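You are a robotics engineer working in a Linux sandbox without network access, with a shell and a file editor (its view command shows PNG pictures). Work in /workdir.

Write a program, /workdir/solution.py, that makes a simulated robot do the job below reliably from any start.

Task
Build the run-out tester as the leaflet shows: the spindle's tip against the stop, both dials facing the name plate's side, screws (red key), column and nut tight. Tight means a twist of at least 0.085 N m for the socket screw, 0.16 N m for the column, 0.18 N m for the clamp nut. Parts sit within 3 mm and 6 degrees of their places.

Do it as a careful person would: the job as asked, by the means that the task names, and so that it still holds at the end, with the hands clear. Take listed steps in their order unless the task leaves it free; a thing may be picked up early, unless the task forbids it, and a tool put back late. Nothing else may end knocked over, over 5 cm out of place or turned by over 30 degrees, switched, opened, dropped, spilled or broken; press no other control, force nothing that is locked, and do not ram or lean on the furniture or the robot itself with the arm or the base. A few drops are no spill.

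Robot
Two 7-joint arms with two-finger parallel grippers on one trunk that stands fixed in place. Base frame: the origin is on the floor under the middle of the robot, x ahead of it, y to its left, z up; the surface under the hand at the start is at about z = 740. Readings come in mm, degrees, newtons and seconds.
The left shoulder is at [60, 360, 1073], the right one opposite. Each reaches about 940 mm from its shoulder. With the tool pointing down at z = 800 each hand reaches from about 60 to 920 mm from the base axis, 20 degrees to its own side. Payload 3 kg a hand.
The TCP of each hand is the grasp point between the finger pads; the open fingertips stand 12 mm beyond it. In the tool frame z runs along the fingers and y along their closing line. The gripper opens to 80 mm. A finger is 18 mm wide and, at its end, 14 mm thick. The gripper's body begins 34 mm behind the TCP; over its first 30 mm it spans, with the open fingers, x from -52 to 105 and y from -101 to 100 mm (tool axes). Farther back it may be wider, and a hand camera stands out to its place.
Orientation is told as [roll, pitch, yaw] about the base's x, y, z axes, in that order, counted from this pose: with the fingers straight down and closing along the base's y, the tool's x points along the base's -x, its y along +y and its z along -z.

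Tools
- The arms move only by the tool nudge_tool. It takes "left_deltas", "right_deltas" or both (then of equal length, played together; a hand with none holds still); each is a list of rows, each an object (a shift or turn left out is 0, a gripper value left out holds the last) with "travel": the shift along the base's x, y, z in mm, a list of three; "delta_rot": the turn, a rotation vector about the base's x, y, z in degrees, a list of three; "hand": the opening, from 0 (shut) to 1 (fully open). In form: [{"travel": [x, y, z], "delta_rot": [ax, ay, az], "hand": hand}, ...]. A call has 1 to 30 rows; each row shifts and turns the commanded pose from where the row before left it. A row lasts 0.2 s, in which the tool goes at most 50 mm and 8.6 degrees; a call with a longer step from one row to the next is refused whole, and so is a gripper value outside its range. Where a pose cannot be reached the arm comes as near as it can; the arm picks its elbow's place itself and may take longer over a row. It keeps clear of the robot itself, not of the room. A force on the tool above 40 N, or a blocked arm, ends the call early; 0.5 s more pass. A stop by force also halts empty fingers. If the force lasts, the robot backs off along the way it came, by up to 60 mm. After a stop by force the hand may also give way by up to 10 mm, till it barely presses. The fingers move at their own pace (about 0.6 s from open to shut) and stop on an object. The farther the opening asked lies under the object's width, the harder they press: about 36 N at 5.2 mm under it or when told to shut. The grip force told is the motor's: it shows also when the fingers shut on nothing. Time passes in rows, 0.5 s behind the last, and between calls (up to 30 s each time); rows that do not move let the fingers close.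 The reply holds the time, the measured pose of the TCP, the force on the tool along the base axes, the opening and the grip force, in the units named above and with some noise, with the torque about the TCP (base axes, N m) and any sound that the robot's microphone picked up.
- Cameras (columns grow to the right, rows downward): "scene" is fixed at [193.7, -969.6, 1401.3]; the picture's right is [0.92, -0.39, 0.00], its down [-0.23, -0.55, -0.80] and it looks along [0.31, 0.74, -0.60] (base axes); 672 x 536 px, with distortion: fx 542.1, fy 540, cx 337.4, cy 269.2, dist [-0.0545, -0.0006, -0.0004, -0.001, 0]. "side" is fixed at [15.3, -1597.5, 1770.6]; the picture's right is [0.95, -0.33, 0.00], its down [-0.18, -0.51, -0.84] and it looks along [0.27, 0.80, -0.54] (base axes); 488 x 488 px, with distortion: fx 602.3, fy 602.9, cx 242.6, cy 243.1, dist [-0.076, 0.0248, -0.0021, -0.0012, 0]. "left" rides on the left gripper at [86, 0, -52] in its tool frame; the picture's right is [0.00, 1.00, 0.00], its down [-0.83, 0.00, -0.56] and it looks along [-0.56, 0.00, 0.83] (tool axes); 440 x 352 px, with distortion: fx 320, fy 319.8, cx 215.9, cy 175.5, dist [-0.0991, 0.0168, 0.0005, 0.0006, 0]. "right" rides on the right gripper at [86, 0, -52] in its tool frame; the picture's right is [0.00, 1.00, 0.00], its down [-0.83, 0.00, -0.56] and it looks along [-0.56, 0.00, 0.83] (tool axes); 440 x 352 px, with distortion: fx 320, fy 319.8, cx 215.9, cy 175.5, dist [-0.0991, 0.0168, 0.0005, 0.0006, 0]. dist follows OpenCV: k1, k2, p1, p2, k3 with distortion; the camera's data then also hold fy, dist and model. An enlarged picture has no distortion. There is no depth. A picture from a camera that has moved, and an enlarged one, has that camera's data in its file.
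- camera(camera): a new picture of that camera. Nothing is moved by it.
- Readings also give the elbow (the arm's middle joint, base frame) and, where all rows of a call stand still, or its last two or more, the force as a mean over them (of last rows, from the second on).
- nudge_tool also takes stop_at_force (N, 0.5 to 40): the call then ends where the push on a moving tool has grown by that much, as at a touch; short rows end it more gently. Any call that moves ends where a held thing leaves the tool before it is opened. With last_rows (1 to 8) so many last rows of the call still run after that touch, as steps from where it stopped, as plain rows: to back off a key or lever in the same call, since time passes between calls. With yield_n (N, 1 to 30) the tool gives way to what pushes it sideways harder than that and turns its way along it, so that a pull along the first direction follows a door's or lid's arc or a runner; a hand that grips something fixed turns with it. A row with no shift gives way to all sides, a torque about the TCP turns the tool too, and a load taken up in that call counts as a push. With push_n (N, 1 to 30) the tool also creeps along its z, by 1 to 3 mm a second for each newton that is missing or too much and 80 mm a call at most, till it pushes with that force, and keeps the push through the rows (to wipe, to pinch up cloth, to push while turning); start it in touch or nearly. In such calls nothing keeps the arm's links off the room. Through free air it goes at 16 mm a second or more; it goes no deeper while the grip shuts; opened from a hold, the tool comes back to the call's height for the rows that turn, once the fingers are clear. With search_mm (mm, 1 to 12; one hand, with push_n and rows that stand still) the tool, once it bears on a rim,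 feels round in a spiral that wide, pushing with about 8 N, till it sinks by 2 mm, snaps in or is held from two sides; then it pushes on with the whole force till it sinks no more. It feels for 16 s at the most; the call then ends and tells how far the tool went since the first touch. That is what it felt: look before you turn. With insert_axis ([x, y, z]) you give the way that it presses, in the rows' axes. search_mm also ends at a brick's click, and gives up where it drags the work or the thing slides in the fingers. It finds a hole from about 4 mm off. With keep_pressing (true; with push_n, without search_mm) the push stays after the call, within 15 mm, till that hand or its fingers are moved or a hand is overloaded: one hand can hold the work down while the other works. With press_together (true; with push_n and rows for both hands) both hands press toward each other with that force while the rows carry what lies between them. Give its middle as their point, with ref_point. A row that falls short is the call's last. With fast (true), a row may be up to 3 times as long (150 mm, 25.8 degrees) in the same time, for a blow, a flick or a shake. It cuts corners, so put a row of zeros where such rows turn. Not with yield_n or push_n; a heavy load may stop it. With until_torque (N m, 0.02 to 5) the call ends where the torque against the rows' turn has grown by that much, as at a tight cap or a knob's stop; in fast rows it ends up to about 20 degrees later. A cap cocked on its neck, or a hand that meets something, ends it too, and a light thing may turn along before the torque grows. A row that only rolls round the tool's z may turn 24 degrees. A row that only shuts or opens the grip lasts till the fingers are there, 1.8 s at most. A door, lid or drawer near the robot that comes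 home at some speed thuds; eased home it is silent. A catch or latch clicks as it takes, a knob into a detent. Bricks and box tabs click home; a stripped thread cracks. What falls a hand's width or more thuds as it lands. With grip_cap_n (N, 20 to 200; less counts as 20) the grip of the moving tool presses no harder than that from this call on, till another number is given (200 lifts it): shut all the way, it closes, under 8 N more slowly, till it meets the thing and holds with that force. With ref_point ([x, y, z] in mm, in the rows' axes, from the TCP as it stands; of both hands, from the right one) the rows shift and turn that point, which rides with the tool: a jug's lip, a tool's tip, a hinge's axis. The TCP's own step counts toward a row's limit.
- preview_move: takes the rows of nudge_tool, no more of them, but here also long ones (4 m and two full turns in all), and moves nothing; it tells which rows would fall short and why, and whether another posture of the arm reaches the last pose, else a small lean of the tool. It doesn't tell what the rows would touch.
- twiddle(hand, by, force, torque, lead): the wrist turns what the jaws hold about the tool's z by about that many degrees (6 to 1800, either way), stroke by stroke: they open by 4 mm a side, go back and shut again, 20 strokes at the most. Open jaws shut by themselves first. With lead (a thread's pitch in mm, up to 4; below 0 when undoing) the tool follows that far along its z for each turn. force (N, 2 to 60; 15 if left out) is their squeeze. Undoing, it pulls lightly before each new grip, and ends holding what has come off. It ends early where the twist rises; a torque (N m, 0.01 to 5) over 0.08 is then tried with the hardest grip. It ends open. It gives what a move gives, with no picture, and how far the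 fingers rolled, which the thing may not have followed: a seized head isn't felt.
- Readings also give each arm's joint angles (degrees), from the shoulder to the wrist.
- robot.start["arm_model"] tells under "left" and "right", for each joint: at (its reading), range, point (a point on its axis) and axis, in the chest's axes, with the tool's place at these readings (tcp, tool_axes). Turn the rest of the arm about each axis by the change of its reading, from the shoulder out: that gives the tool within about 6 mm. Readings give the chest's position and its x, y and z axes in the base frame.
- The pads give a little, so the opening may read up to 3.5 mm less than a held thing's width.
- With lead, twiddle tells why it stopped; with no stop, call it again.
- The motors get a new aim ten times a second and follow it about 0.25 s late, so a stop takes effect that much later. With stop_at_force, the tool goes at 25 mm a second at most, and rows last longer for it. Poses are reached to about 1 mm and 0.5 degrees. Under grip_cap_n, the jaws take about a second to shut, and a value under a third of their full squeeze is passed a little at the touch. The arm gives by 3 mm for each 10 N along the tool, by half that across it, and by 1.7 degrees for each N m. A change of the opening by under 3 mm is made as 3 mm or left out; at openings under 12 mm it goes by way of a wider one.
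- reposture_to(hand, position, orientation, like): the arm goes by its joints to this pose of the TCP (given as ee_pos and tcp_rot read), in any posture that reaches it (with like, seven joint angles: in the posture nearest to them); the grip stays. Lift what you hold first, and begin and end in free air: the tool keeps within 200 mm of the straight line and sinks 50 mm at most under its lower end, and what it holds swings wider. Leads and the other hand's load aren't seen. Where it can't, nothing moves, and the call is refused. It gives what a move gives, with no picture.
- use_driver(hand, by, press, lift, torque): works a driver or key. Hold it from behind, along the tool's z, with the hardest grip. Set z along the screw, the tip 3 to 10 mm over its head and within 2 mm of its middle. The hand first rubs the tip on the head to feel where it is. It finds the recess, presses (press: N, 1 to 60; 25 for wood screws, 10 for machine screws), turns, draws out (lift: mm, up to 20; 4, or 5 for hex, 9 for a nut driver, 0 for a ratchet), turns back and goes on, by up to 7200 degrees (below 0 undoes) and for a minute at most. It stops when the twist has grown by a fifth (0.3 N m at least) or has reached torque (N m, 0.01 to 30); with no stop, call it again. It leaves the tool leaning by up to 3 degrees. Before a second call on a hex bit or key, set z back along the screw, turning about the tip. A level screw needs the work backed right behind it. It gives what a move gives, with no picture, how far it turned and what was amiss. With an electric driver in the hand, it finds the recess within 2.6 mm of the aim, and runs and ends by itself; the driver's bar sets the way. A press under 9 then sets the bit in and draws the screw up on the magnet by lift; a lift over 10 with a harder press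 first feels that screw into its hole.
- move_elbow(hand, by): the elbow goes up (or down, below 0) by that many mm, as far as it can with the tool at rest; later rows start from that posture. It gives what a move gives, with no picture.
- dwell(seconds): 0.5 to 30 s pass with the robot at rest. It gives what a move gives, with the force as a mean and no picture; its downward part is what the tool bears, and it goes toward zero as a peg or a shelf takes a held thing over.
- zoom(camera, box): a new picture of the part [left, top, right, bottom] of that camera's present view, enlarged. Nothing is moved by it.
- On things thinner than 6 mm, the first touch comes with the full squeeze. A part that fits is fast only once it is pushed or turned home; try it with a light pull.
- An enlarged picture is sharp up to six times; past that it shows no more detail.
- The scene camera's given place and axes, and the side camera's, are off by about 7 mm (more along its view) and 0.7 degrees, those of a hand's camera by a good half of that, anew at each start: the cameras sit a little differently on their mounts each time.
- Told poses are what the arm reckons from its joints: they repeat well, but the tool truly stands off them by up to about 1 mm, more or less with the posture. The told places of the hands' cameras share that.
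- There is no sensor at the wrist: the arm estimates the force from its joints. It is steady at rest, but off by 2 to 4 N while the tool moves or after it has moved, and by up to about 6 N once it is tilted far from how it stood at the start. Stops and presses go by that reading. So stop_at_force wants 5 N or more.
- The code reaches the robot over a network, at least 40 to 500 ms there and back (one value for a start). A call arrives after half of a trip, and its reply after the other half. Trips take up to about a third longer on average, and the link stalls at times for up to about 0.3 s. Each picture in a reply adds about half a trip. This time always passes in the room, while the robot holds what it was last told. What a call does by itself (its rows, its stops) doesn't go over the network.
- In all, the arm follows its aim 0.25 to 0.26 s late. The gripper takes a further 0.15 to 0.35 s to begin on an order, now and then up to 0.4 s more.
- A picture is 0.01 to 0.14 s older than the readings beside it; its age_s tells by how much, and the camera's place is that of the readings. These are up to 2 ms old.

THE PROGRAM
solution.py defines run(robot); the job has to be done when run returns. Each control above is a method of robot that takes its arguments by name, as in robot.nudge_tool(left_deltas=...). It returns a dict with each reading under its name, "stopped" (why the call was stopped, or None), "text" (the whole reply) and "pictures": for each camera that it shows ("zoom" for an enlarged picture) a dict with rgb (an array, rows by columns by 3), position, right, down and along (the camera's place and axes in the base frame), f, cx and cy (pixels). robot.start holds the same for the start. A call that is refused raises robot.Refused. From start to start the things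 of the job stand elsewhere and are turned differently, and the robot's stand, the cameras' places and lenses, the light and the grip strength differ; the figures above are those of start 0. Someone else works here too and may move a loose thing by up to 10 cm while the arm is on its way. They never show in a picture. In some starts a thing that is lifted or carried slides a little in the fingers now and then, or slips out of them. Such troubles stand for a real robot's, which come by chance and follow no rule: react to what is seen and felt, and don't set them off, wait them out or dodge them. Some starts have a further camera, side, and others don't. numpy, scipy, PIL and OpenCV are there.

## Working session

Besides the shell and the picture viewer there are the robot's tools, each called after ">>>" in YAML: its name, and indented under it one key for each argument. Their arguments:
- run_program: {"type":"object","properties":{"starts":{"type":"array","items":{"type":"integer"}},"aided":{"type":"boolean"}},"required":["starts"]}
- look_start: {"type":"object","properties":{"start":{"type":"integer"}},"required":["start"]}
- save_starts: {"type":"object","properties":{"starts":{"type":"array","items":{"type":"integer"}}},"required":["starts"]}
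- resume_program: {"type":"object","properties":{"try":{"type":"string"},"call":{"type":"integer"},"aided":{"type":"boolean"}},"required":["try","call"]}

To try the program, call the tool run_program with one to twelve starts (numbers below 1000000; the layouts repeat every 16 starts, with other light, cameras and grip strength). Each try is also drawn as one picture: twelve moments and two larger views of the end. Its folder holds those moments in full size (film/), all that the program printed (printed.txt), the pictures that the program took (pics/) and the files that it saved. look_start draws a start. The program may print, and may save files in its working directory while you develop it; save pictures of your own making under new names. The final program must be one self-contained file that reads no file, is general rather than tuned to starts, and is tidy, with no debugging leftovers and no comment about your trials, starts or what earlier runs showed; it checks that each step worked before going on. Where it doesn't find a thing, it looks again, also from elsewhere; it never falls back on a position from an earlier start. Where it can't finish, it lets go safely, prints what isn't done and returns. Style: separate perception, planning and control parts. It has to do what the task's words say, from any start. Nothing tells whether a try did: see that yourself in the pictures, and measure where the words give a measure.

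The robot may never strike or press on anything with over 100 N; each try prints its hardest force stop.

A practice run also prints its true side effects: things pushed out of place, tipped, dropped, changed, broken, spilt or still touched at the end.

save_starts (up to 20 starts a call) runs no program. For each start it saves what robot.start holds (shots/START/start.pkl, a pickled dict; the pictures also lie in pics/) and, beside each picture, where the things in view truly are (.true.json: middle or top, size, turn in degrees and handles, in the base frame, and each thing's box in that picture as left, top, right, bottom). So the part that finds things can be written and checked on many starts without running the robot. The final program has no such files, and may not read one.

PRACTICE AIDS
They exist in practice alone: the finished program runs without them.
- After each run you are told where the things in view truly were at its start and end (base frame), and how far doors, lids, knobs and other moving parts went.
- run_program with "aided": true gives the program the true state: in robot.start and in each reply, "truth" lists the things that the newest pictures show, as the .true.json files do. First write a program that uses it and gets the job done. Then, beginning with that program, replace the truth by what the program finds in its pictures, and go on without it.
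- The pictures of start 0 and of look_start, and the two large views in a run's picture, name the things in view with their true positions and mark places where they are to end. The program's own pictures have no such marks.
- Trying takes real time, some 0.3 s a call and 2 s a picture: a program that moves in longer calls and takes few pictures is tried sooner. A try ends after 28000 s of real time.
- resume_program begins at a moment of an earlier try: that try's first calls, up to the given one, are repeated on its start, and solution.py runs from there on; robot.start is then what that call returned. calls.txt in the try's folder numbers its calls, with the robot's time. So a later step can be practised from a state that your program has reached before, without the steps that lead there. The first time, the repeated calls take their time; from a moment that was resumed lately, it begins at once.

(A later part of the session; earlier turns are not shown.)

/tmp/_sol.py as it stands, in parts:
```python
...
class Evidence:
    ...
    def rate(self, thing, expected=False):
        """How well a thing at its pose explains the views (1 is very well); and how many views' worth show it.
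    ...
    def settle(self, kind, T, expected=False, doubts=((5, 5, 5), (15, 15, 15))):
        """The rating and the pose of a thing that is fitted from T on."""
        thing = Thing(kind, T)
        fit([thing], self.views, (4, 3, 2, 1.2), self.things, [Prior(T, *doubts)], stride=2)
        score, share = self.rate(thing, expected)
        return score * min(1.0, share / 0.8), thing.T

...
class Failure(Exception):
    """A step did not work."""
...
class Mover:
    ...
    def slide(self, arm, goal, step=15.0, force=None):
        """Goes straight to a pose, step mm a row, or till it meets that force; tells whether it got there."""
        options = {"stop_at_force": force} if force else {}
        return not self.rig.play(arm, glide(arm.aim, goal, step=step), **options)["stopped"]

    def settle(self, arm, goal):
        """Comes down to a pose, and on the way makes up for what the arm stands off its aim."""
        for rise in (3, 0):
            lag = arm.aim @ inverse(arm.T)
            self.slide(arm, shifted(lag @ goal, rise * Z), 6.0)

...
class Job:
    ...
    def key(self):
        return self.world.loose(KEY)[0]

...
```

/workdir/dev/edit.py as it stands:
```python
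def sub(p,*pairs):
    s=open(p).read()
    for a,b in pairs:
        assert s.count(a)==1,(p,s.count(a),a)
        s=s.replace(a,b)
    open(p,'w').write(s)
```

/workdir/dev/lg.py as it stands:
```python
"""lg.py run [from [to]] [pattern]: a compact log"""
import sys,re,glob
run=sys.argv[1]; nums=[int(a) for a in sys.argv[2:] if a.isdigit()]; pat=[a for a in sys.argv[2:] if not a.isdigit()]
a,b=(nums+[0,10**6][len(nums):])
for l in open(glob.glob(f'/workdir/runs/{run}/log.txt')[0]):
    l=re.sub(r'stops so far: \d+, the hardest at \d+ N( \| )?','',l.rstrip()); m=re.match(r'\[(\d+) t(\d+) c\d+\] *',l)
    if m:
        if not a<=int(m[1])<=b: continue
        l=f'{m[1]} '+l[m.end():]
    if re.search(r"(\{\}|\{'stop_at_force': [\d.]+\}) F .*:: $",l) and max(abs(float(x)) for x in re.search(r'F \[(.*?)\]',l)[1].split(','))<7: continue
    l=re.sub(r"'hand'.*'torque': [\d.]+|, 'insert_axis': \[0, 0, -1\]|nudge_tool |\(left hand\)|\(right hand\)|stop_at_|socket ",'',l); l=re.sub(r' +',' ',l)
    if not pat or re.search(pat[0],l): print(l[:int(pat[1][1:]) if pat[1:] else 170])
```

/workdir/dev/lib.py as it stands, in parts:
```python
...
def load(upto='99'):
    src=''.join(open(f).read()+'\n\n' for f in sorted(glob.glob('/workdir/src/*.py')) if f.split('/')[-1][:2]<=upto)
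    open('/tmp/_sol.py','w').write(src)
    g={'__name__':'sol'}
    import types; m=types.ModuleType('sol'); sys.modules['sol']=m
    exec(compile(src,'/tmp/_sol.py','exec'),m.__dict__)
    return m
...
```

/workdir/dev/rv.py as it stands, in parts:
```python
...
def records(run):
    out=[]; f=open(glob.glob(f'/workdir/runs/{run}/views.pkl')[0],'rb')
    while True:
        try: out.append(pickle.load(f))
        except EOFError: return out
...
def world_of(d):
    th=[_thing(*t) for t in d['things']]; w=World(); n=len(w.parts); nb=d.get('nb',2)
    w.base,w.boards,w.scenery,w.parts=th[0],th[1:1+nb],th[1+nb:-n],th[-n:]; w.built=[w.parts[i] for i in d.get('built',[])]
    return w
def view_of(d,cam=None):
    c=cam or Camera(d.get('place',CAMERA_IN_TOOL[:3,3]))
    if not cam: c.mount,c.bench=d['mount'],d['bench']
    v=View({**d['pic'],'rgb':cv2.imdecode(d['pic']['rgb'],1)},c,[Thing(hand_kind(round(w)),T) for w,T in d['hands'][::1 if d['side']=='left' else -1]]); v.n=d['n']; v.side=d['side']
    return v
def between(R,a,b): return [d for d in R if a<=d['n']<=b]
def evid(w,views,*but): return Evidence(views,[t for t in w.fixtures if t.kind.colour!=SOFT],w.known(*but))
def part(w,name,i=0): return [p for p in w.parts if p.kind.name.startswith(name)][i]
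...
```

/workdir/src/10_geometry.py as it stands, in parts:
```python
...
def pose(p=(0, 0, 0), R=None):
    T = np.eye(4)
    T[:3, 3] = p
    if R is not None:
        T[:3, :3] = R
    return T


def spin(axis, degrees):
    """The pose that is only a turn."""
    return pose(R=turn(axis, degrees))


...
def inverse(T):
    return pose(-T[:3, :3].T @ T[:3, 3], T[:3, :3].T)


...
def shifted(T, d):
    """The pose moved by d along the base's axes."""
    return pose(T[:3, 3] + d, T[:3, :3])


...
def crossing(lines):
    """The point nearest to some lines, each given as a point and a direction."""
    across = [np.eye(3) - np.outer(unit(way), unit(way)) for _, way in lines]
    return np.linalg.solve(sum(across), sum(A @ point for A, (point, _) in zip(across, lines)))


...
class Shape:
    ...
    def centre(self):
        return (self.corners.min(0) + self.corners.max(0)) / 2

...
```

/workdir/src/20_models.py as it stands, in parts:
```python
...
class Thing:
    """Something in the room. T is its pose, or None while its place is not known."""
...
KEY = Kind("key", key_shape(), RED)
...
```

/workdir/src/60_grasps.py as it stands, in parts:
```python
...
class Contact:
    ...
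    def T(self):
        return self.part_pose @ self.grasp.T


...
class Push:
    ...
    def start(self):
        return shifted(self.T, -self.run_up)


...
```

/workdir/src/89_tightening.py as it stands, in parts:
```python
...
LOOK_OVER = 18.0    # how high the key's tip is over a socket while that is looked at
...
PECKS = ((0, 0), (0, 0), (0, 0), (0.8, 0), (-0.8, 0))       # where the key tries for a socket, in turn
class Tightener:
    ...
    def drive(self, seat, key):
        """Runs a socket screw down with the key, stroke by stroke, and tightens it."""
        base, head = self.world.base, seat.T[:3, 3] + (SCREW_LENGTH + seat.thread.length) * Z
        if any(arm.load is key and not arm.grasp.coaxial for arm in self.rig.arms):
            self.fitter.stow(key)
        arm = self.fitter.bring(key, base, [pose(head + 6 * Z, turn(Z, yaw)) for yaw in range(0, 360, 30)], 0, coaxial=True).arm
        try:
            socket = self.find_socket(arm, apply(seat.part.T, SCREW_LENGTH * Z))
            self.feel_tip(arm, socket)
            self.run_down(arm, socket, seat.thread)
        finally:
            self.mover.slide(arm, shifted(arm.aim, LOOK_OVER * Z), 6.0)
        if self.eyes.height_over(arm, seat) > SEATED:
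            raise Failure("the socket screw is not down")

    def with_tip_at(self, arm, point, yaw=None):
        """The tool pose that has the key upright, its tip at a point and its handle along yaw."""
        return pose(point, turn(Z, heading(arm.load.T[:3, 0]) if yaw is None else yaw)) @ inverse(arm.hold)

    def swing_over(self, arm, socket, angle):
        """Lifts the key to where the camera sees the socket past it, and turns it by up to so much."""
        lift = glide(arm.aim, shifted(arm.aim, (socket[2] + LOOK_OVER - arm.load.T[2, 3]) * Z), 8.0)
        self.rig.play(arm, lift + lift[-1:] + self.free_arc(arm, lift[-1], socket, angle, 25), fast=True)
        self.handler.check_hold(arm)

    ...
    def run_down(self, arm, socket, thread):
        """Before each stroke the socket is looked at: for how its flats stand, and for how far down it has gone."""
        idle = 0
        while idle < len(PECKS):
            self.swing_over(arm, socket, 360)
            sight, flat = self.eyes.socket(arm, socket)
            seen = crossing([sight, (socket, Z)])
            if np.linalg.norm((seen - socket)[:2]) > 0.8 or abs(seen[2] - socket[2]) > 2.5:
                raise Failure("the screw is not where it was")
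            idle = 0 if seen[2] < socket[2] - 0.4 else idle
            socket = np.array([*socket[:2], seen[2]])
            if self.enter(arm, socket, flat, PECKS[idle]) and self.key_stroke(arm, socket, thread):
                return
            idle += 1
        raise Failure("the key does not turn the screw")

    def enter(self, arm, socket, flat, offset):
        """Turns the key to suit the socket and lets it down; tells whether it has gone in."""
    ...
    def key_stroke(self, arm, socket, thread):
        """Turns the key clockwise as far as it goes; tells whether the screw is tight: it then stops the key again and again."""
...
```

```bash
cd /workdir && cat src/55_world.py; grep -n "KEY" src/20_models.py src/25_leaflet.py; cat dev/rv.py dev/edit.py
```

```text
# ======================================================================================
# Planning: what is on the bench, and the room that it leaves
# ======================================================================================

class Failure(Exception):
    """A step did not work."""


def over(fixture, points):
    """Which points lie over the base or a board."""
    half = (98, 73) if fixture.kind is BASE else (133, 153)
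    return (np.abs(apply(inverse(fixture.T), points)[..., :2]) < half).all(axis=-1)


class World:
    """The things on the bench, as far as they are known."""

    def __init__(self):
        self.base = Thing(BASE)
        self.boards, self.scenery = [], []
        self.parts = [Thing(kind) for kind in PARTS for _ in range(kind.count)]
        self.built = []

    @property
    def fixtures(self):
        return [self.base] + self.boards + self.scenery

    def known(self, *but):
        return [part for part in self.parts if part.T is not None and part not in but]

    def things(self, *but):
        return [thing for thing in self.fixtures + self.parts if thing.T is not None and thing not in but]

    def loose(self, kind=None):
        return [part for part in self.parts if part not in self.built and kind in (None, part.kind)]

    def holders(self, kind):
        return [board.T @ T for board in self.boards for holder, T in HOLDERS.get(kind, ()) if board.kind is holder]

    def in_holder(self, part):
        return any((np.array(unlike(part.kind, part.T, T)) < (4.5, 4)).all() for T in self.holders(part.kind))

    def unseen(self):
        """Stand-ins, in their holders, for the parts whose place is not known."""
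        return [Thing(part.kind, T) for part in self.parts if part.T is None for T in self.holders(part.kind)]

    def move(self, fixture, T):
        """Gives a fixture a new pose; what is built on the base, or lies on a board, goes with it."""
        riders = self.built if fixture is self.base else \
            [part for part in self.known(*self.built) if over(fixture, part.centre) and part.centre[2] < BOARD_Z + 58]
        for part in riders:
            part.T = T @ inverse(fixture.T) @ part.T
        fixture.T = T

    @property
    def front(self):
        """The x at which the boards begin, a little way in from the bench's edge."""
        return min(apply(board.T, board.shape.corners)[:, 0].min() for board in self.boards)

    def near_edge(self, point):
        return point[0] < self.front + 70

    def on_bench(self, points):
        """Which points lie near the boards or the base, and not before the bench's edge."""
        near = [thing.shape.distance(apply(inverse(thing.T), points)) < 170 for thing in self.boards + [self.base]]
        return np.any(near, axis=0) & (points[:, 0] > self.front - 60)

    def set_down(self, part):
        """Corrects the lean and the height of a part that all but rests on a board or the bench."""
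        level = pose(part.centre, at_rest(part.kind, part.T[:3, :3])) @ pose(-part.shape.centre)
        if gap(level, part.T)[1] < max(3.5, 120 / part.shape.radius):
            part.T = level
        corners = apply(part.T, part.shape.corners)
        height = (corners[:, 2] - self.floor(corners)).min()
        if -3 < height < 1.2:
            part.T = shifted(part.T, -height * Z)

    def floor(self, points):
        """The height of the bench, the board or the base under each point."""
        return np.select([over(fixture, points) for fixture in [self.base] + self.boards], [BASE_Z, BOARD_Z, BOARD_Z], TABLE_Z)


class Room:
    """The free room among some things, and beside the links of an arm."""

    def __init__(self, things, links=np.zeros((0, 3))):
        self.links = links
        self.items = [(thing.shape, inverse(thing.T), apply(thing.T, thing.shape.skin)) for thing in things]
        self.lows = np.array([skin.min(0) for *_, skin in self.items]).reshape(-1, 3)
        self.highs = np.array([skin.max(0) for *_, skin in self.items]).reshape(-1, 3)

    def near(self, low, high):
        return [self.items[i] for i in np.flatnonzero(((self.lows < high) & (self.highs > low)).all(axis=1))]

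    def around(self, shape, T, most=15.0):
        """How far a shape at a pose is from everything, up to most; below 0 it collides."""
        corners, back = apply(T, shape.corners), inverse(T)
        low, high = corners.min(0) - most, corners.max(0) + most
        least = min(most, corners[:, 2].min() - TABLE_Z)
        if len(self.links):
            least = min(least, shape.distance(apply(back, self.links)).min() - LINK_RADIUS)
        for other, other_back, skin in self.near(low, high):
            if least < -1:
                break
            skin = skin[((skin > low) & (skin < high)).all(axis=1)]
            least = min(least, other.distance(apply(other_back, corners)).min(),
                        shape.distance(apply(back, skin)).min() if len(skin) else most)
        return least

    def around_links(self, links, most=15.0):
        """The same for the links of an arm."""
        reach = LINK_RADIUS + most
        gaps = [reach, links[:, 2].min() - TABLE_Z]
        for other, back, skin in self.near(links.min(0) - reach, links.max(0) + reach):
            close = links[other.distance(apply(back, links)) < reach]
            if len(close):
                gaps.append(np.linalg.norm(skin[::4, None] - close, axis=2).min() if other.radius < 200 else
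                            other.distance(apply(back, close)).min())
        if len(self.links):
            gaps.append(np.linalg.norm(links[:, None] - self.links, axis=2).min() - LINK_RADIUS)
        return min(gaps) - LINK_RADIUS

    def hides(self, point, eye):
        low, high = np.minimum(point, eye), np.maximum(point, eye)
        return any(shape.hides(apply(back, [point]), apply(back, eye), 1.0)[0] for shape, back, _ in self.near(low, high))

    def posture(self, chain, T):
        """The easiest posture that reaches a pose with its links clear, or None."""
        return next((q for q in chain.postures(T) if self.around_links(chain.links(q)) > 12), None)


def lying_on(part, others):
    """Those of the others that lifting the part would lift or tip."""
    def hit(other):
        room = Room([other])
        now = room.around(part.shape, shifted(part.T, 3 * Z))
        return min(room.around(part.shape, shifted(part.T, rise * Z)) for rise in (7, 12, 20, 35)) < min(now, -1.0) \
            or now < -2.5

    return [other for other in others if other.centre[2] > part.centre[2] - 8 and hit(other)]


def at_rest(kind, R):
    """The rotation nearest to R in which a part can lie."""
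    down, bottoms = -R[2], kind.shape.bottoms
    if kind.round:
        bottoms = np.column_stack([np.outer(np.hypot(*bottoms.T[:2]), unit(down[:2] + 1e-9)), bottoms[:, 2]])
    return aligning(R @ bottoms[np.argmax(bottoms @ down)], -Z) @ R


def resting_places(world, part, level, lift, count=20):
    """Poses of a part, turned as level, so far over spots on a board or between the two that have free room round them."""
    body = (part.shape.skin - part.shape.centre) @ level.T
    plan_view = thinned(body * (1, 1, 0), 5)
    things = world.things(part) + world.unseen()
    skins = np.vstack([apply(thing.T, thing.shape.skin) for thing in things])
    right, left = sorted(board.centre[1] for board in world.boards)
    on_boards = [apply(board.T, (x, y, 0)) for board in world.boards for x in range(-105, 106, 15) for y in range(-120, 121, 15)]
    between = [(x, y, TABLE_Z) for x in range(400, 680, 15) for y in np.arange(right, left, 15)]
    rated = []
    for spots in (np.array(on_boards), np.array(between)):
        empty = [thing.shape.distance(apply(inverse(thing.T), spots + 5 * Z)) > 3 for thing in things]
        spots = spots[np.all(empty, axis=0) & (spots[:, 0] > max(400, world.front + 70))]
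        if len(spots):
            clutter = cKDTree(skins[skins[:, 2] > spots[0, 2] - 3, :2])
            away = np.linalg.norm(spots - part.centre, axis=1)
            for yaw in (0, 45, -45, 90, -90):
                outline = plan_view @ turn(Z, yaw).T
                free = clutter.query((spots[:, None] + outline)[..., :2], distance_upper_bound=45)[0].min(axis=1).clip(0, 45)
                rated += [(away[i] / 25 - free[i], spots[i], yaw) for i in np.flatnonzero((free > 8) & (away > 40))]
    chosen = []
    for _, spot, yaw in sorted(rated, key=lambda entry: entry[0]):
        if len(chosen) < count and all(np.linalg.norm(spot - other) > 40 or yaw != turned for other, turned in chosen):
            chosen.append((spot, yaw))
    return [pose(spot + (lift - body[:, 2].min()) * Z, turn(Z, yaw) @ level) @ pose(-part.shape.centre) for spot, yaw in chosen]
src/20_models.py:11:KEY_BLOCK_HEIGHT, SCREW_LENGTH = 50.0, 22.0
src/20_models.py:27:    shape.box((-110, 110), (11, 39), (0, 20.5)).box((60, 110), (-104, -76), (0, KEY_BLOCK_HEIGHT))
src/20_models.py:31:    return shape.hole((-85, 25, 20.5), 3.3).hole((-35, 25, 20.5), 3.3).hole((85, -90, KEY_BLOCK_HEIGHT), 3.3)
src/20_models.py:130:KEY = Kind("key", key_shape(), RED)
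src/20_models.py:141:PARTS = (ARM, KEY, VEE, STOP, WASHER, DIAL, COLUMN, SPINDLE, ROD, SLEEVE, NUT, SCREW)
src/20_models.py:142:HOME = {kind: VEE_BOARD if kind in (VEE, SCREW, KEY, ROD, STOP, SPINDLE) else GAUGE_BOARD for kind in PARTS}
src/20_models.py:146:    KEY: [(VEE_BOARD, pose((85, -90, 0)))],
"""Replay helpers for views.pkl of a run."""
import sys,time; sys.path.insert(0,'/workdir/dev'); from lib import *
S=load(); from sol import *
KINDS={k.name:k for k in PARTS+(BASE,VEE_BOARD,GAUGE_BOARD,LEAFLET)}
def records(run):
    out=[]; f=open(glob.glob(f'/workdir/runs/{run}/views.pkl')[0],'rb')
    while True:
        try: out.append(pickle.load(f))
        except EOFError: return out
def _thing(k,T): return Thing(KINDS[k] if isinstance(k,str) else Kind('rag',Shape(8,SOFT).solid(k),SOFT),T)
def world_of(d):
    th=[_thing(*t) for t in d['things']]; w=World(); n=len(w.parts); nb=d.get('nb',2)
    w.base,w.boards,w.scenery,w.parts=th[0],th[1:1+nb],th[1+nb:-n],th[-n:]; w.built=[w.parts[i] for i in d.get('built',[])]
    return w
def view_of(d,cam=None):
    c=cam or Camera(d.get('place',CAMERA_IN_TOOL[:3,3]))
    if not cam: c.mount,c.bench=d['mount'],d['bench']
    v=View({**d['pic'],'rgb':cv2.imdecode(d['pic']['rgb'],1)},c,[Thing(hand_kind(round(w)),T) for w,T in d['hands'][::1 if d['side']=='left' else -1]]); v.n=d['n']; v.side=d['side']
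    return v
def between(R,a,b): return [d for d in R if a<=d['n']<=b]
def evid(w,views,*but): return Evidence(views,[t for t in w.fixtures if t.kind.colour!=SOFT],w.known(*but))
def part(w,name,i=0): return [p for p in w.parts if p.kind.name.startswith(name)][i]
if __name__=='__main__':
    ims=[]
    for spec in sys.argv[1:]:   # run:a:b[:name[:i]]
        run,a,b,*nm=spec.split(':'); 
        for d in between(records(run),int(a),int(b)):
            w=world_of(d); v=view_of(d); th=[t for t in w.things() if t.kind.colour!=SOFT]
            if nm and nm[0]=='raw': im=v.rgb.copy()
            else: im=draw(v,[part(w,nm[0],int(nm[1]) if nm[1:] else 0)] if nm else th,1,th)
            cv2.putText(im,f"{run[-2:]}:{d['n']}",(3,14),0,0.5,(255,255,0)); ims.append(im)
    grid(ims,min(3,len(ims)) if len(ims)!=4 else 2)
def sub(p,*pairs):
    s=open(p).read()
    for a,b in pairs:
        assert s.count(a)==1,(p,s.count(a),a)
        s=s.replace(a,b)
    open(p,'w').write(s)
```

```bash
cd /workdir && python - <<'E'
import sys; sys.path.insert(0,'dev')
from edit import sub
sub('src/89_tightening.py',
('''        finally:
            self.mover.slide(arm, shifted(arm.aim, LOOK_OVER * Z), 6.0)
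        if self.eyes''','''        finally:
            self.draw_out(arm)
        if self.eyes'''),
('''    def with_tip_at(''','''    def draw_out(self, arm):
        """Lifts the key out of a socket; where it binds, it is eased round."""
        for angle in (-4, -4, 12):
            if self.mover.slide(arm, shifted(arm.aim, LOOK_OVER * Z), 4.0, 12.0):
                return
            self.mover.slide(arm, arm.aim @ spin(Z, angle))

    def with_tip_at('''),
('''        idle = 0
        while idle < len(PECKS):
            self.swing_over(arm, socket, 360)
            sight, flat = self.eyes.socket(arm, socket)
            seen = crossing([sight, (socket, Z)])
            if np.linalg.norm((seen - socket)[:2]) > 0.8 or abs(seen[2] - socket[2]) > 2.5:
                raise Failure("the screw is not where it was")
            idle = 0 if seen[2] < socket[2] - 0.4 else idle
            socket = np.array([*socket[:2], seen[2]])
            if self.enter(arm, socket, flat, PECKS[idle]) and self.key_stroke(arm, socket, thread):
                return
            idle += 1
        raise Failure("the key does not turn the screw")
''','''        misses, spare = 0, thread.length + 4
        while misses < len(PECKS) and spare > 0:
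            self.swing_over(arm, socket, 360)
            sight, flat = self.eyes.socket(arm, socket)
            off = crossing([sight, (socket, Z)]) - socket
            if np.linalg.norm(off[:2]) > 1.6 or abs(off[2]) > 4.5:
                raise Failure("the screw is not where it was")
            socket = socket + 0.5 * off[2] * Z
            if not self.enter(arm, socket, flat, PECKS[misses]):
                misses += 1
                continue
            roll = arm.joints[6]
            if self.key_stroke(arm, socket, thread):
                return
            sunk = thread.pitch * (arm.joints[6] - roll) / 360
            misses, spare, socket = 0, spare - max(sunk, 0.3), socket - sunk * Z
        raise Failure("the key does not turn the screw")
'''))
E
ls runs | tail -15; for s in 67 69 70 72 74 75 77; do echo "== $s"; python dev/lg.py 032_start$s 0 99999 'confirm key' | cut -c1-150 | head -14; done
```

```text
031_start58
031_start59
031_start60
031_start61
032_start67
032_start69
032_start70
032_start72
032_start74
032_start75
032_start77
033_start69
034_start69
035_start69
036_start69
== 67
215 confirm key True 1.44 None [324.6, 188.7, 806.0] z[0.0, -0.0, 1.0] yaw-92
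402 confirm key False 0.55 None [519.6, 40.7, 795.5] z[0.0, 0.0, 1.0] yaw-92
415 confirm key False 0.45 None [503.8, -66.5, 801.9] z[-0.42, 0.05, -0.91] yaw46
422 confirm key False 0.45 [516. -84. 850.] False
429 confirm key False 0.45 [438. -69. 850.] False
436 confirm key False 0.45 [438. -10. 850.] False
448 confirm key False 0.45 [496. 81. 850.] False
459 confirm key False 0.45 [464. 269. 850.] False
476 confirm key False 0.45 [546. 55. 850.] False
481 confirm key False 0.45 [466. 75. 850.] False
486 confirm key False 0.45 [661. 161. 850.] False
506 confirm key False 0.45 None [477.1, -34.5, 798.2] z[0.13, -0.58, -0.8] yaw-139
513 confirm key True 0.43 [505. -28. 850.] [469.5, -39.2, 801.7] z[0.29, -0.49, -0.82] yaw-133
520 confirm key True 0.51 [ 477. -112. 850.] [465.4, -32.8, 793.4] z[0.36, -0.63, -0.69] yaw46
== 69
215 confirm key True 1.18 None [353.2, 292.2, 806.0] z[-0.0, -0.0, 1.0] yaw-93
363 confirm key False 0.62 None [535.0, 158.7, 795.7] z[-0.0, -0.0, 1.0] yaw-48
376 confirm key False 0.33 None [471.7, 183.2, 801.2] z[0.31, -0.52, -0.79] yaw60
383 confirm key False 0.33 [443. 180. 850.] False
390 confirm key False 0.33 [468. 101. 850.] False
397 confirm key True 0.39 [531. 211. 850.] [502.7, 170.8, 803.1] z[-0.32, -0.29, -0.9] yaw-119
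410 confirm key False 0.32 None [469.4, 191.1, 796.2] z[0.35, -0.65, -0.67] yaw56
417 confirm key True 0.44 [443. 201. 850.] [506.0, 169.8, 805.0] z[-0.42, -0.22, -0.88] yaw-121
422 confirm key False 0.44 [473. 280. 850.] False
429 confirm key False 0.44 [526. 247. 850.] False
447 confirm key False 0.64 None [506.2, 169.8, 804.7] z[-0.42, -0.22, -0.88] yaw-120
460 confirm key False 0.64 [460. 106. 850.] False
467 confirm key True 0.36 [539. 128. 850.] [478.9, 181.3, 805.5] z[0.18, -0.47, -0.86] yaw-121
472 confirm key False 0.36 [520. 211. 850.] False
== 70
254 confirm key True 1.38 None [435.2, 225.8, 806.0] z[0.0, -0.0, 1.0] yaw-83
357 confirm key True 1.37 None [434.4, 224.5, 806.0] z[-0.0, 0.0, 1.0] yaw-83
== 72
214 confirm key True 1.25 None [420.6, 237.5, 806.0] z[-0.0, -0.0, 1.0] yaw-97
285 confirm key True 1.26 None [420.2, 237.5, 806.0] z[-0.0, 0.0, 1.0] yaw-97
385 confirm key True 1.28 None [421.3, 236.5, 806.0] z[-0.0, -0.0, 1.0] yaw-97
== 74
246 confirm key True 1.37 None [321.7, 181.8, 806.0] z[0.0, -0.0, 1.0] yaw-87
== 75
237 confirm key True 1.17 None [320.6, 268.4, 806.0] z[0.0, 0.0, 1.0] yaw-89
345 confirm key False 0.47 None [480.1, 116.7, 758.0] z[-0.01, -0.0, 1.0] yaw38
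358 confirm key True 0.41 [499. 244. 850.] [459.4, 198.8, 802.0] z[-0.08, 0.51, -0.86] yaw21
363 confirm key False 0.41 [408. 161. 850.] False
368 confirm key False 0.41 [517. 163. 850.] False
381 confirm key True 0.42 None [443.7, 244.2, 802.6] z[0.23, -0.44, -0.87] yaw-162
388 confirm key True 0.44 [411. 240. 850.] [459.8, 219.5, 808.5] z[-0.08, 0.11, -0.99] yaw-161
395 confirm key False 0.44 [477. 312. 850.] False
419 confirm key False 0.78 None [459.8, 219.8, 808.7] z[-0.07, 0.12, -0.99] yaw-161
432 confirm key True 0.43 [422. 169. 850.] [471.8, 200.7, 801.2] z[-0.32, 0.51, -0.8] yaw-158
439 confirm key True 0.47 [512. 194. 850.] [463.0, 190.5, 793.4] z[-0.14, 0.69, -0.71] yaw20
462 confirm key True 0.37 None [468.2, 189.3, 794.5] z[-0.24, 0.7, -0.68] yaw-161
475 confirm key True 0.41 None [447.8, 248.4, 803.8] z[0.18, -0.5, -0.85] yaw19
482 confirm key True 0.39 [519. 214. 850.] [476.5, 203.7, 805.2] z[-0.39, 0.39, -0.83] yaw-155
== 77
239 confirm key True 1.17 None [315.2, 248.6, 806.0] z[-0.0, -0.0, 1.0] yaw-95
359 confirm key False 0.57 None [408.7, -29.9, 758.0] z[0.0, 0.01, 1.0] yaw-134
372 confirm key False 0.57 [281. 18. 850.] False
377 confirm key False 0.57 [313. -33. 850.] False
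384 confirm key False 0.57 [399. -9. 850.] False
396 confirm key True 0.87 [319. 136. 850.] [352.8, 24.2, 774.8] z[-0.71, 0.53, -0.45] yaw51
413 confirm key True 1.00 None [352.9, 18.9, 766.3] z[-0.72, 0.63, -0.3] yaw49
515 confirm key False 0.58 None [624.5, -70.6, 795.6] z[-0.0, -0.0, 1.0] yaw-175
531 confirm key False 0.58 [752. -76. 850.] False
536 confirm key False 0.58 [669. -54. 850.] False
543 confirm key False 0.58 [ 704. -124. 850.] False
586 confirm key False 0.58 [ 604. -109. 850.] False
591 confirm key False 0.58 [629. -25. 850.] False
614 confirm key False 0.58 [606. -75. 850.] False
```

```bash
cd /workdir && grep -n "def key_shape" -A8 src/20_models.py; cat dev/truth.py | head -30; ls runs/032_start67 | head -20 | tr '\n' ' '; for s in 67 69 75 77; do grep -i "key" runs/032_start$s/*.txt | grep -v "log.txt\|Could not" | cut -c1-250 | head -4; done; python dev/rv.py 032_start69:370:376:key
```

```text
72:def key_shape():
73-    tip = np.array([2.89 * turn(Z, angle) @ Y for angle in range(0, 360, 60)])
74-    shape = Shape(2, RED).rounded_box((-33, 33), (-7.5, 7.5), (97, 112), 4)
75-    shape.paint(DARK).solid(np.vstack([tip, tip + 97 * Z])).sides(0 * Z, 97 * Z, 2.85)
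76-    shape.spacing = 0.4
77-    return shape.loop(tip)
78-
79-
80-def ring_shape(colour, bore, *sections):
import json,glob
def truth(n):
    out={}
    for f in glob.glob(f'/workdir/shots/{n%16}/pics/*.true.json'):
        t=json.load(open(f)); t=t['things'] if isinstance(t,dict) else t
        for x in t: out[x['name'],tuple(x['centre'])]=x
    return list(out.values())
calls.txt film film.png log.txt pics printed.txt solution.py start.pkl state_0.pkl state_100.pkl state_1145.pkl state_1155.pkl state_143.pkl state_209.pkl state_310.pkl state_362.pkl state_38.pkl state_397.pkl state_538.pkl state_67.pkl runs/032_start69/printed.txt:Not done: put the key back; put in the guide rod; put in the end stop; put in the spindle; push the spindle against the stop; put in the column; tighten the column; put in the sleeve; put in the gauge arm; put in the wash
```

View /tmp/m.png

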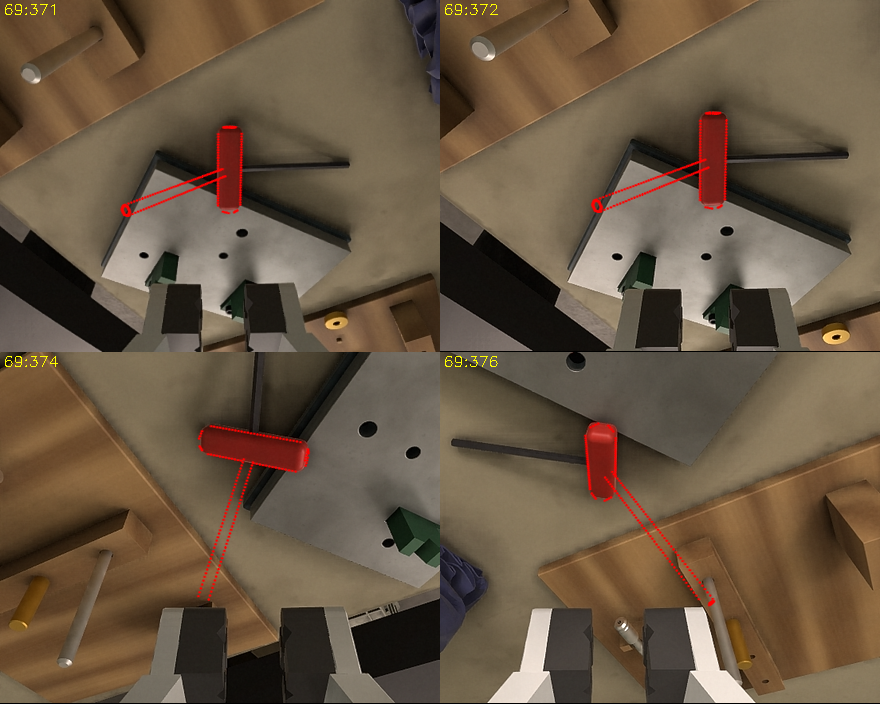

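```bash
cd /workdir && cat > /tmp/t.py <<'E'
import sys; sys.path.insert(0,'/workdir/dev')
from rv import *
for run,a,b in (('032_start69',372,376),('032_start67',410,415),('032_start75',376,381),('032_start77',408,413)):
    R=between(records(run),a,b); w=world_of(R[-1]); key=part(w,'key')
    views=[view_of(d) for d in R][1:]
    print(run,[d['n'] for d in R],key.T is not None and key.centre.round())
    ev=evid(w,views,key)
    t=time.process_time(); s,T=ev.settle(KEY,key.T); print(' settle',round(s,2),time.process_time()-t)
    H=pose((0,0,104.5)); t=time.process_time()
    r=[(ev.rate(Thing(KEY,T@H@spin(X,a)@inverse(H)))[0],a) for a in np.arange(0,360,4)]
    print(' ',[(round(s,2),a) for s,a in sorted(r)[::-1][:6]],time.process_time()-t)
    t=time.process_time()
    r=[(ev.settle(KEY,T@H@spin(X,a)@inverse(H))[0],a) for a in np.arange(0,360,15)]
    print(' ',[(round(s,2),a) for s,a in sorted(r)[::-1][:6]],time.process_time()-t)
E
python /tmp/t.py
```

```text
032_start69 [372, 374, 376] [472. 183. 801.]
 settle 0.23 0.05001544999999996
  [(np.float64(0.7), np.int64(136)), (np.float64(0.57), np.int64(132)), (np.float64(0.38), np.int64(128)), (np.float64(0.3), np.int64(4)), (np.float64(0.3), np.int64(124)), (np.float64(0.29), np.int64(92))] 0.6771448900000001
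  [(np.float64(0.98), np.int64(135)), (np.float64(0.39), np.int64(120)), (np.float64(0.36), np.int64(105)), (np.float64(0.29), np.int64(90)), (np.float64(0.27), np.int64(315)), (np.float64(0.22), np.int64(0))] 0.587529929
032_start67 [410, 411, 413, 415] [504. -67. 802.]
 settle 0.22 0.03763768000000001
  [(np.float64(0.67), np.int64(268)), (np.float64(0.52), np.int64(264)), (np.float64(0.49), np.int64(260)), (np.float64(0.49), np.int64(276)), (np.float64(0.47), np.int64(256)), (np.float64(0.45), np.int64(272))] 1.07816468
  [(np.float64(0.72), np.int64(270)), (np.float64(0.6), np.int64(255)), (np.float64(0.36), np.int64(285)), (np.float64(0.35), np.int64(300)), (np.float64(0.34), np.int64(240)), (np.float64(0.31), np.int64(345))] 0.8621947900000002
032_start75 [376, 377, 379, 381] [445. 238. 801.]
 settle 0.32 0.03913569000000017
  [(np.float64(0.37), np.int64(100)), (np.float64(0.36), np.int64(96)), (np.float64(0.34), np.int64(92)), (np.float64(0.33), np.int64(84)), (np.float64(0.32), np.int64(4)), (np.float64(0.32), np.int64(88))] 0.9901765600000001
  [(np.float64(0.71), np.int64(105)), (np.float64(0.67), np.int64(120)), (np.float64(0.48), np.int64(90)), (np.float64(0.34), np.int64(75)), (np.float64(0.31), np.int64(0)), (np.float64(0.31), np.int64(345))] 0.8116594789999994
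032_start77 [408, 410, 411, 413] [352.  23. 775.]
 settle 0.48 0.033494899999999994
  [(np.float64(0.67), np.int64(16)), (np.float64(0.67), np.int64(36)), (np.float64(0.66), np.int64(32)), (np.float64(0.55), np.int64(12)), (np.float64(0.52), np.int64(8)), (np.float64(0.48), np.int64(0))] 0.9038023800000001
  [(np.float64(0.9), np.int64(45)), (np.float64(0.78), np.int64(15)), (np.float64(0.65), np.int64(0)), (np.float64(0.61), np.int64(30)), (np.float64(0.48), np.int64(330)), (np.float64(0.46), np.int64(255))] 0.7668749099999994
```

```bash
cd /workdir && grep -n "def bottoms" -B1 -A16 src/10_geometry.py; grep -n "^FOUND" src/*.py; for s in 67 74 75; do echo == $s; python dev/lg.py 032_start$s 0 99999 'REFUSED' | cut -c1-420 | head -5; done; cat src/50_kinematics.py
```

```text
245-    @cached_property
246:    def bottoms(self):
247-        """The directions, in the shape's axes, that point down when it lies at rest."""
248-        weight = np.average(self.cores, axis=0, weights=[hull.volume for hull, _ in self.solids])
249-        faces = ConvexHull(self.corners).equations
250-        feet = weight - faces[:, :3] * (faces[:, :3] @ weight + faces[:, 3])[:, None]
251-        return faces[(feet @ faces[:, :3].T + faces[:, 3]).max(axis=1) < 1e-3, :3]
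252-
253-    @cached_property
254-    def spots(self):
255-        """Spots on the outside: their places, normals and colours, and the area that each stands for."""
256-        triangles = np.vstack([hull.points[hull.simplices] for hull, _ in self.solids])
257-        normals = np.vstack([hull.equations[:, :3] for hull, _ in self.solids])
258-        colours = np.concatenate([np.full(len(hull.simplices), colour) for hull, colour in self.solids])
259-        points, on = scatter(triangles, 360)
260-        outside = self.distance(points + 0.1 * normals[on]) > 0.05
261-        area = sum(hull.area for hull, _ in self.solids) / len(points)
262-        return points[outside], normals[on][outside], colours[on][outside], area
src/40_search.py:5:FOUND = 0.3     # the least rating at which a thing counts as seen
== 67
682 REFUSED reposture_to was refused: it found no way there; nothing moved
683 REFUSED reposture_to was refused: it found no way there; nothing moved
1145 REFUSED reposture_to was refused: it found no way there; nothing moved
1147 REFUSED reposture_to was refused: it found no way there; nothing moved
== 74
733 REFUSED reposture_to was refused: it found no way there; nothing moved
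743 REFUSED reposture_to was refused: it found no way there; nothing moved
762 REFUSED reposture_to was refused: it found no way there; nothing moved
772 REFUSED reposture_to was refused: it found no way there; nothing moved
791 REFUSED reposture_to was refused: it found no way there; nothing moved
== 75
735 REFUSED reposture_to was refused: it found no way there; nothing moved
736 REFUSED reposture_to was refused: it found no way there; nothing moved
# ======================================================================================
# Planning: what the arms can reach
# ======================================================================================

DOWN = np.diag([-1.0, 1.0, -1.0])       # the tool with its fingers straight down, at yaw 0
LINK_RADIUS = 72.0
FOLDED = 230.0      # the wrist's distance from the shoulder when the elbow is all but shut


def tool_rotation(yaw, pitch=0.0):
    """Fingers down, turned by yaw; a pitch above 0 raises the camera's side."""
    return turn(Z, yaw) @ turn(Y, pitch) @ DOWN


def glide(A, B, step=48.0, turn_step=8.3):
    """Evenly spaced poses on the straight way from A (left out) to B."""
    travel, rotation = B[:3, 3] - A[:3, 3], rotvec(B[:3, :3] @ A[:3, :3].T)
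    angle = np.linalg.norm(rotation)
    count = int(np.ceil(max(1e-6, np.linalg.norm(travel) / step, angle / turn_step)))
    return [pose(A[:3, 3] + s * travel, turn(rotation, s * angle) @ A[:3, :3]) for s in np.arange(1, count + 1) / count]


class Chain:
    """The joints of one arm. forward and follow work on many postures at once."""

    SEEDS = np.array([(0, 10, 0, 130, 0, 40, roll) for roll in (-170, -45, 80)], float)

    def __init__(self, model, chest):
        self.rest = np.array(model["at"], float)
        self.low, self.high = np.array(model["range"], float).T
        self.points = apply(chest, model["point"])
        self.axes = unit(model["axis"]) @ chest[:3, :3].T
        u, _, vt = np.linalg.svd(np.array(model["tool_axes"], float).T)
        self.tool = chest @ pose(model["tcp"], u @ vt)
        self.shoulder, self.wrist = self.points[1], apply(inverse(self.tool), self.points[5])
        self.solved = {}

    def forward(self, q):
        """The tool poses, and the points and axes of the joints."""
        R, p = np.tile(np.eye(3), (len(q), 1, 1)), np.zeros((len(q), 3))
        points, axes = [], []
        for j, angle in enumerate(np.radians(q - self.rest).T):
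            points.append(R @ self.points[j] + p)
            axes.append(R @ self.axes[j])
            x, y, z = self.axes[j]
            K = np.array([[0, -z, y], [z, 0, -x], [-y, x, 0]])
            R = R @ (np.eye(3) + np.sin(angle)[:, None, None] * K + (1 - np.cos(angle))[:, None, None] * (K @ K))
            p = points[-1] - R @ self.points[j]
        T = np.tile(np.eye(4), (len(q), 1, 1))
        T[:, :3, :3], T[:, :3, 3] = R, p
        return T @ self.tool, np.stack(points, 1), np.stack(axes, 1)

    def follow(self, q, target, iterations=4, ease=0.0):
        """Small joint steps toward a pose: the new joints, and what is left over in mm.

        With ease, the steps also lead away from the joints' ends and keep the elbow up."""
        for left in range(iterations, -1, -1):
            T, points, axes = self.forward(q)
            turn_left = Rotation.from_matrix(target[:3, :3] @ T[:, :3, :3].transpose(0, 2, 1)).as_rotvec()
            error = np.hstack([(target[:3, 3] - T[:, :3, 3]) / 300, turn_left])
            if not left or (np.abs(error).max() < 3e-4 and not ease):
                return q, 300 * np.linalg.norm(error, axis=1)
            J = np.concatenate([np.cross(axes, T[:, None, :3, 3] - points) / 300, axes], axis=2)
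            free = J * np.clip(np.minimum(q - self.low, self.high - q) / 5, 0.05, 1)[:, :, None]
            wish = ease * np.radians(np.clip(q, self.low + 25, self.high - 25) - q - q * (0, 0, 0.5, 0, 0.2, 0, 0))
            error -= np.einsum("nj,nji->ni", wish, J)
            step = free @ np.linalg.solve(J.transpose(0, 2, 1) @ free + 1e-3 * np.eye(6), error[:, :, None])
            step = np.degrees(step[:, :, 0] + wish)
            step /= np.maximum(np.abs(step).max(axis=1, keepdims=True) / 30, 1)
            q = np.clip(q + step, self.low, self.high)

    def trace(self, q, path):
        """The posture in which a path from q on ends; None if the arm would fall short."""
        for T in path:
            (q,), (left_over,) = self.follow(q[None], T)
            if left_over > 1.5:
                return None
        return q

    def margin(self, q):
        """How far the joints are from their ends. With the wrist straight, its two rolls count as one."""
        margin, roll = np.minimum(q - self.low, self.high - q), q[..., 6] + q[..., 4] * np.maximum(np.cos(np.radians(q[..., 5])), 0)
        margin[..., 6] = np.minimum(margin[..., 6], np.minimum(roll - self.low[6], self.high[6] - roll))
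        return margin

    def roll_left(self, q):
        """How far the tool, pointing down, can turn from a posture: clockwise (below 0) and the other way."""
        rolls = q[6], q[6] + q[4] * max(np.cos(np.radians(q[5])), 0)
        return min(max(rolls) - self.high[6] + 6, 0), max(min(rolls) - self.low[6] - 6, 0)

    def strain(self, q):
        """How awkward postures are; 0 is easy."""
        return (np.maximum(25 - self.margin(q).min(axis=-1), 0) / 14) ** 2 + (q[..., 2] / 70) ** 2 \
            + (q[..., 4] / 110) ** 2 + np.maximum(70 - q[..., 3], 0) / 20

    def cramped(self, T):
        """Whether the elbow would have to shut too far at a pose, or on the way up from it."""
        flange = apply(T, self.wrist[2] * Z)
        away = flange + np.hypot(*self.wrist[:2]) * frame(T[:3, 2], self.shoulder - flange)[:, 0] - self.shoulder
        return np.linalg.norm([*away[:2], max(away[2], 0)]) < FOLDED

    def postures(self, T):
        """The postures that reach a pose, or one much like it; the easiest first."""
        if self.cramped(T):
            return self.SEEDS[:0]
        key = (*np.rint(T[:3, 3] / 20), *np.rint(T[:3, 1:3].ravel() * 12))
        if key not in self.solved:
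            q, left_over = self.follow(self.follow(self.SEEDS, T, 11, ease=1.0)[0], T)
            q = q[(left_over < 1.5) & (self.margin(q) > (10, 8, 10, 3, 10, 8, 10)).all(axis=1)]
            self.solved[key] = q[np.argsort(self.strain(q))]
        return self.solved[key]

    def links(self, q):
        """The middles of balls that fill the arm from the elbow to the wrist."""
        (T,), (points,), _ = self.forward(np.array([q]))
        return np.vstack([np.linspace(points[3], points[5], 5), backed(T, 200)[:3, 3]])
```

```bash
cd /workdir && python dev/lg.py 032_start67 660 690 | grep -v refit | cut -c1-220; echo; python dev/lg.py 032_start74 715 745 | grep -v refit | cut -c1-220; echo;  python dev/lg.py 032_start75 715 745 | grep -v refit | cut -c1-220; grep -c "" runs/032_start74/calls.txt; sed -n 728,735p runs/032_start74/calls.txt; python - <<'E'
import pickle
s=pickle.load(open('/workdir/runs/032_start74/start.pkl','rb'))
m=s['arm_model']['left']
for k,v in m.items(): print(k,v)
E
```

```text
669 confirm screw False 0.27 [370. 561. 758.] False
674 confirm screw False 0.27 [235. 72. 758.] False
681 confirm screw False 0.27 [465. 364. 758.] False
682 REFUSED reposture_to was refused: it found no way there; nothing moved
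682 ! travel reposture_to was refused: it found no way there; nothing moved
683 REFUSED reposture_to was refused: it found no way there; nothing moved
683 ! travel reposture_to was refused: it found no way there; nothing moved

715 stroke 20 0.26 105 False Tz 0.02 -0.07 F [-2.0, -2.0, -0.0] w 17.5
719 stroke 3 0.18 2 True Tz -0.09 -0.1 F [1.0, -0.0, 1.0] w 17.6
724 height 0.57 0.44
724 ===== put sleeve 91min
729 confirm sleeve True 0.86 None [279.1, -370.5, 775.0] z[-0.0, 0.0, 1.0] yaw161
729 plan sleeve 3.8 l w28 o40 lean0 c0.2 G[0.0, 0.0, 51.0] | l w28 o40 lean0 c0.0 G[0.0, 0.0, 51.0]
733 REFUSED reposture_to was refused: it found no way there; nothing moved
733 ! travel reposture_to was refused: it found no way there; nothing moved
733 ! put reposture_to was refused: it found no way there; nothing moved
733 ===== put sleeve 92min
739 confirm sleeve True 0.75 None [278.5, -370.0, 775.0] z[0.0, 0.0, 1.0] yaw154
739 plan sleeve 3.7 l w28 o40 lean0 c0.1 G[0.0, 0.0, 51.0] | l w28 o40 lean0 c0.0 G[0.0, 0.0, 51.0]
743 REFUSED reposture_to was refused: it found no way there; nothing moved
743 ! travel reposture_to was refused: it found no way there; nothing moved
743 ! put reposture_to was refused: it found no way there; nothing moved

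722 confirm key True 0.86 None [610.5, 60.4, 796.0] z[-0.0, 0.0, 1.0] yaw101
722 plan key 5.1 r w15 o27 lean30 c0.6 G[-2.0, 0.0, 107.0] | r w15 o27 lean30 c3.5 G[-2.0, 0.0, 107.0]
728 sight 1.10 [0.3 0.4 0.4] 1.5
731 gripped w 15.0 missed [ 0.2 -0.1 0.1] F [-0.5 -1.1 0.9]
733 in_hand 0.63 [0.1, 0.1, -0.1] [-0. -0.6 0.1]
735 REFUSED reposture_to was refused: it found no way there; nothing moved
735 ! travel reposture_to was refused: it found no way there; nothing moved
735 ! finish reposture_to was refused: it found no way there; nothing moved
736 REFUSED reposture_to was refused: it found no way there; nothing moved
736 ! travel reposture_to was refused: it found no way there; nothing moved
796
728 1965.3 s reposture_to
729 1965.5 s zoom
730 1982.5 s reposture_to
731 1983.6 s nudge_tool
732 1986.4 s reposture_to
733 1989.0 s reposture_to
734 1991.0 s reposture_to
735 1991.2 s camera
at [12.41, 1.32, 5.19, 116.4, -0.11, 62.26, 17.7]
range [[-164.0, 164.0], [-99.0, 99.0], [-164.0, 164.0], [6.0, 174.0], [-164.0, 164.0], [-33.0, 179.0], [-209.0, 119.0]]
point [[60.0, 360.0, 0.0], [60.0, 360.0, 0.0], [67.1, 358.4, 315.9], [145.7, 333.5, 314.0], [506.3, 218.9, 208.4], [506.3, 218.9, 208.4], [590.2, 192.1, 101.5]]
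axis [[0.0, 0.0, -1.0], [0.215, 0.9766, 0.0], [-0.0226, 0.005, -0.9997], [0.3024, 0.9532, -0.0021], [-0.8435, 0.2686, 0.4652], [0.3033, 0.9529, -0.0003], [-0.0003, 0.0004, 1.0]]
slides [False, False, False, False, False, False, False]
tcp [590.2, 192.1, 1.5]
tool_axes [[-1.0, -0.0007, -0.0003], [-0.0007, 1.0, -0.0004], [0.0003, -0.0004, -1.0]]
```

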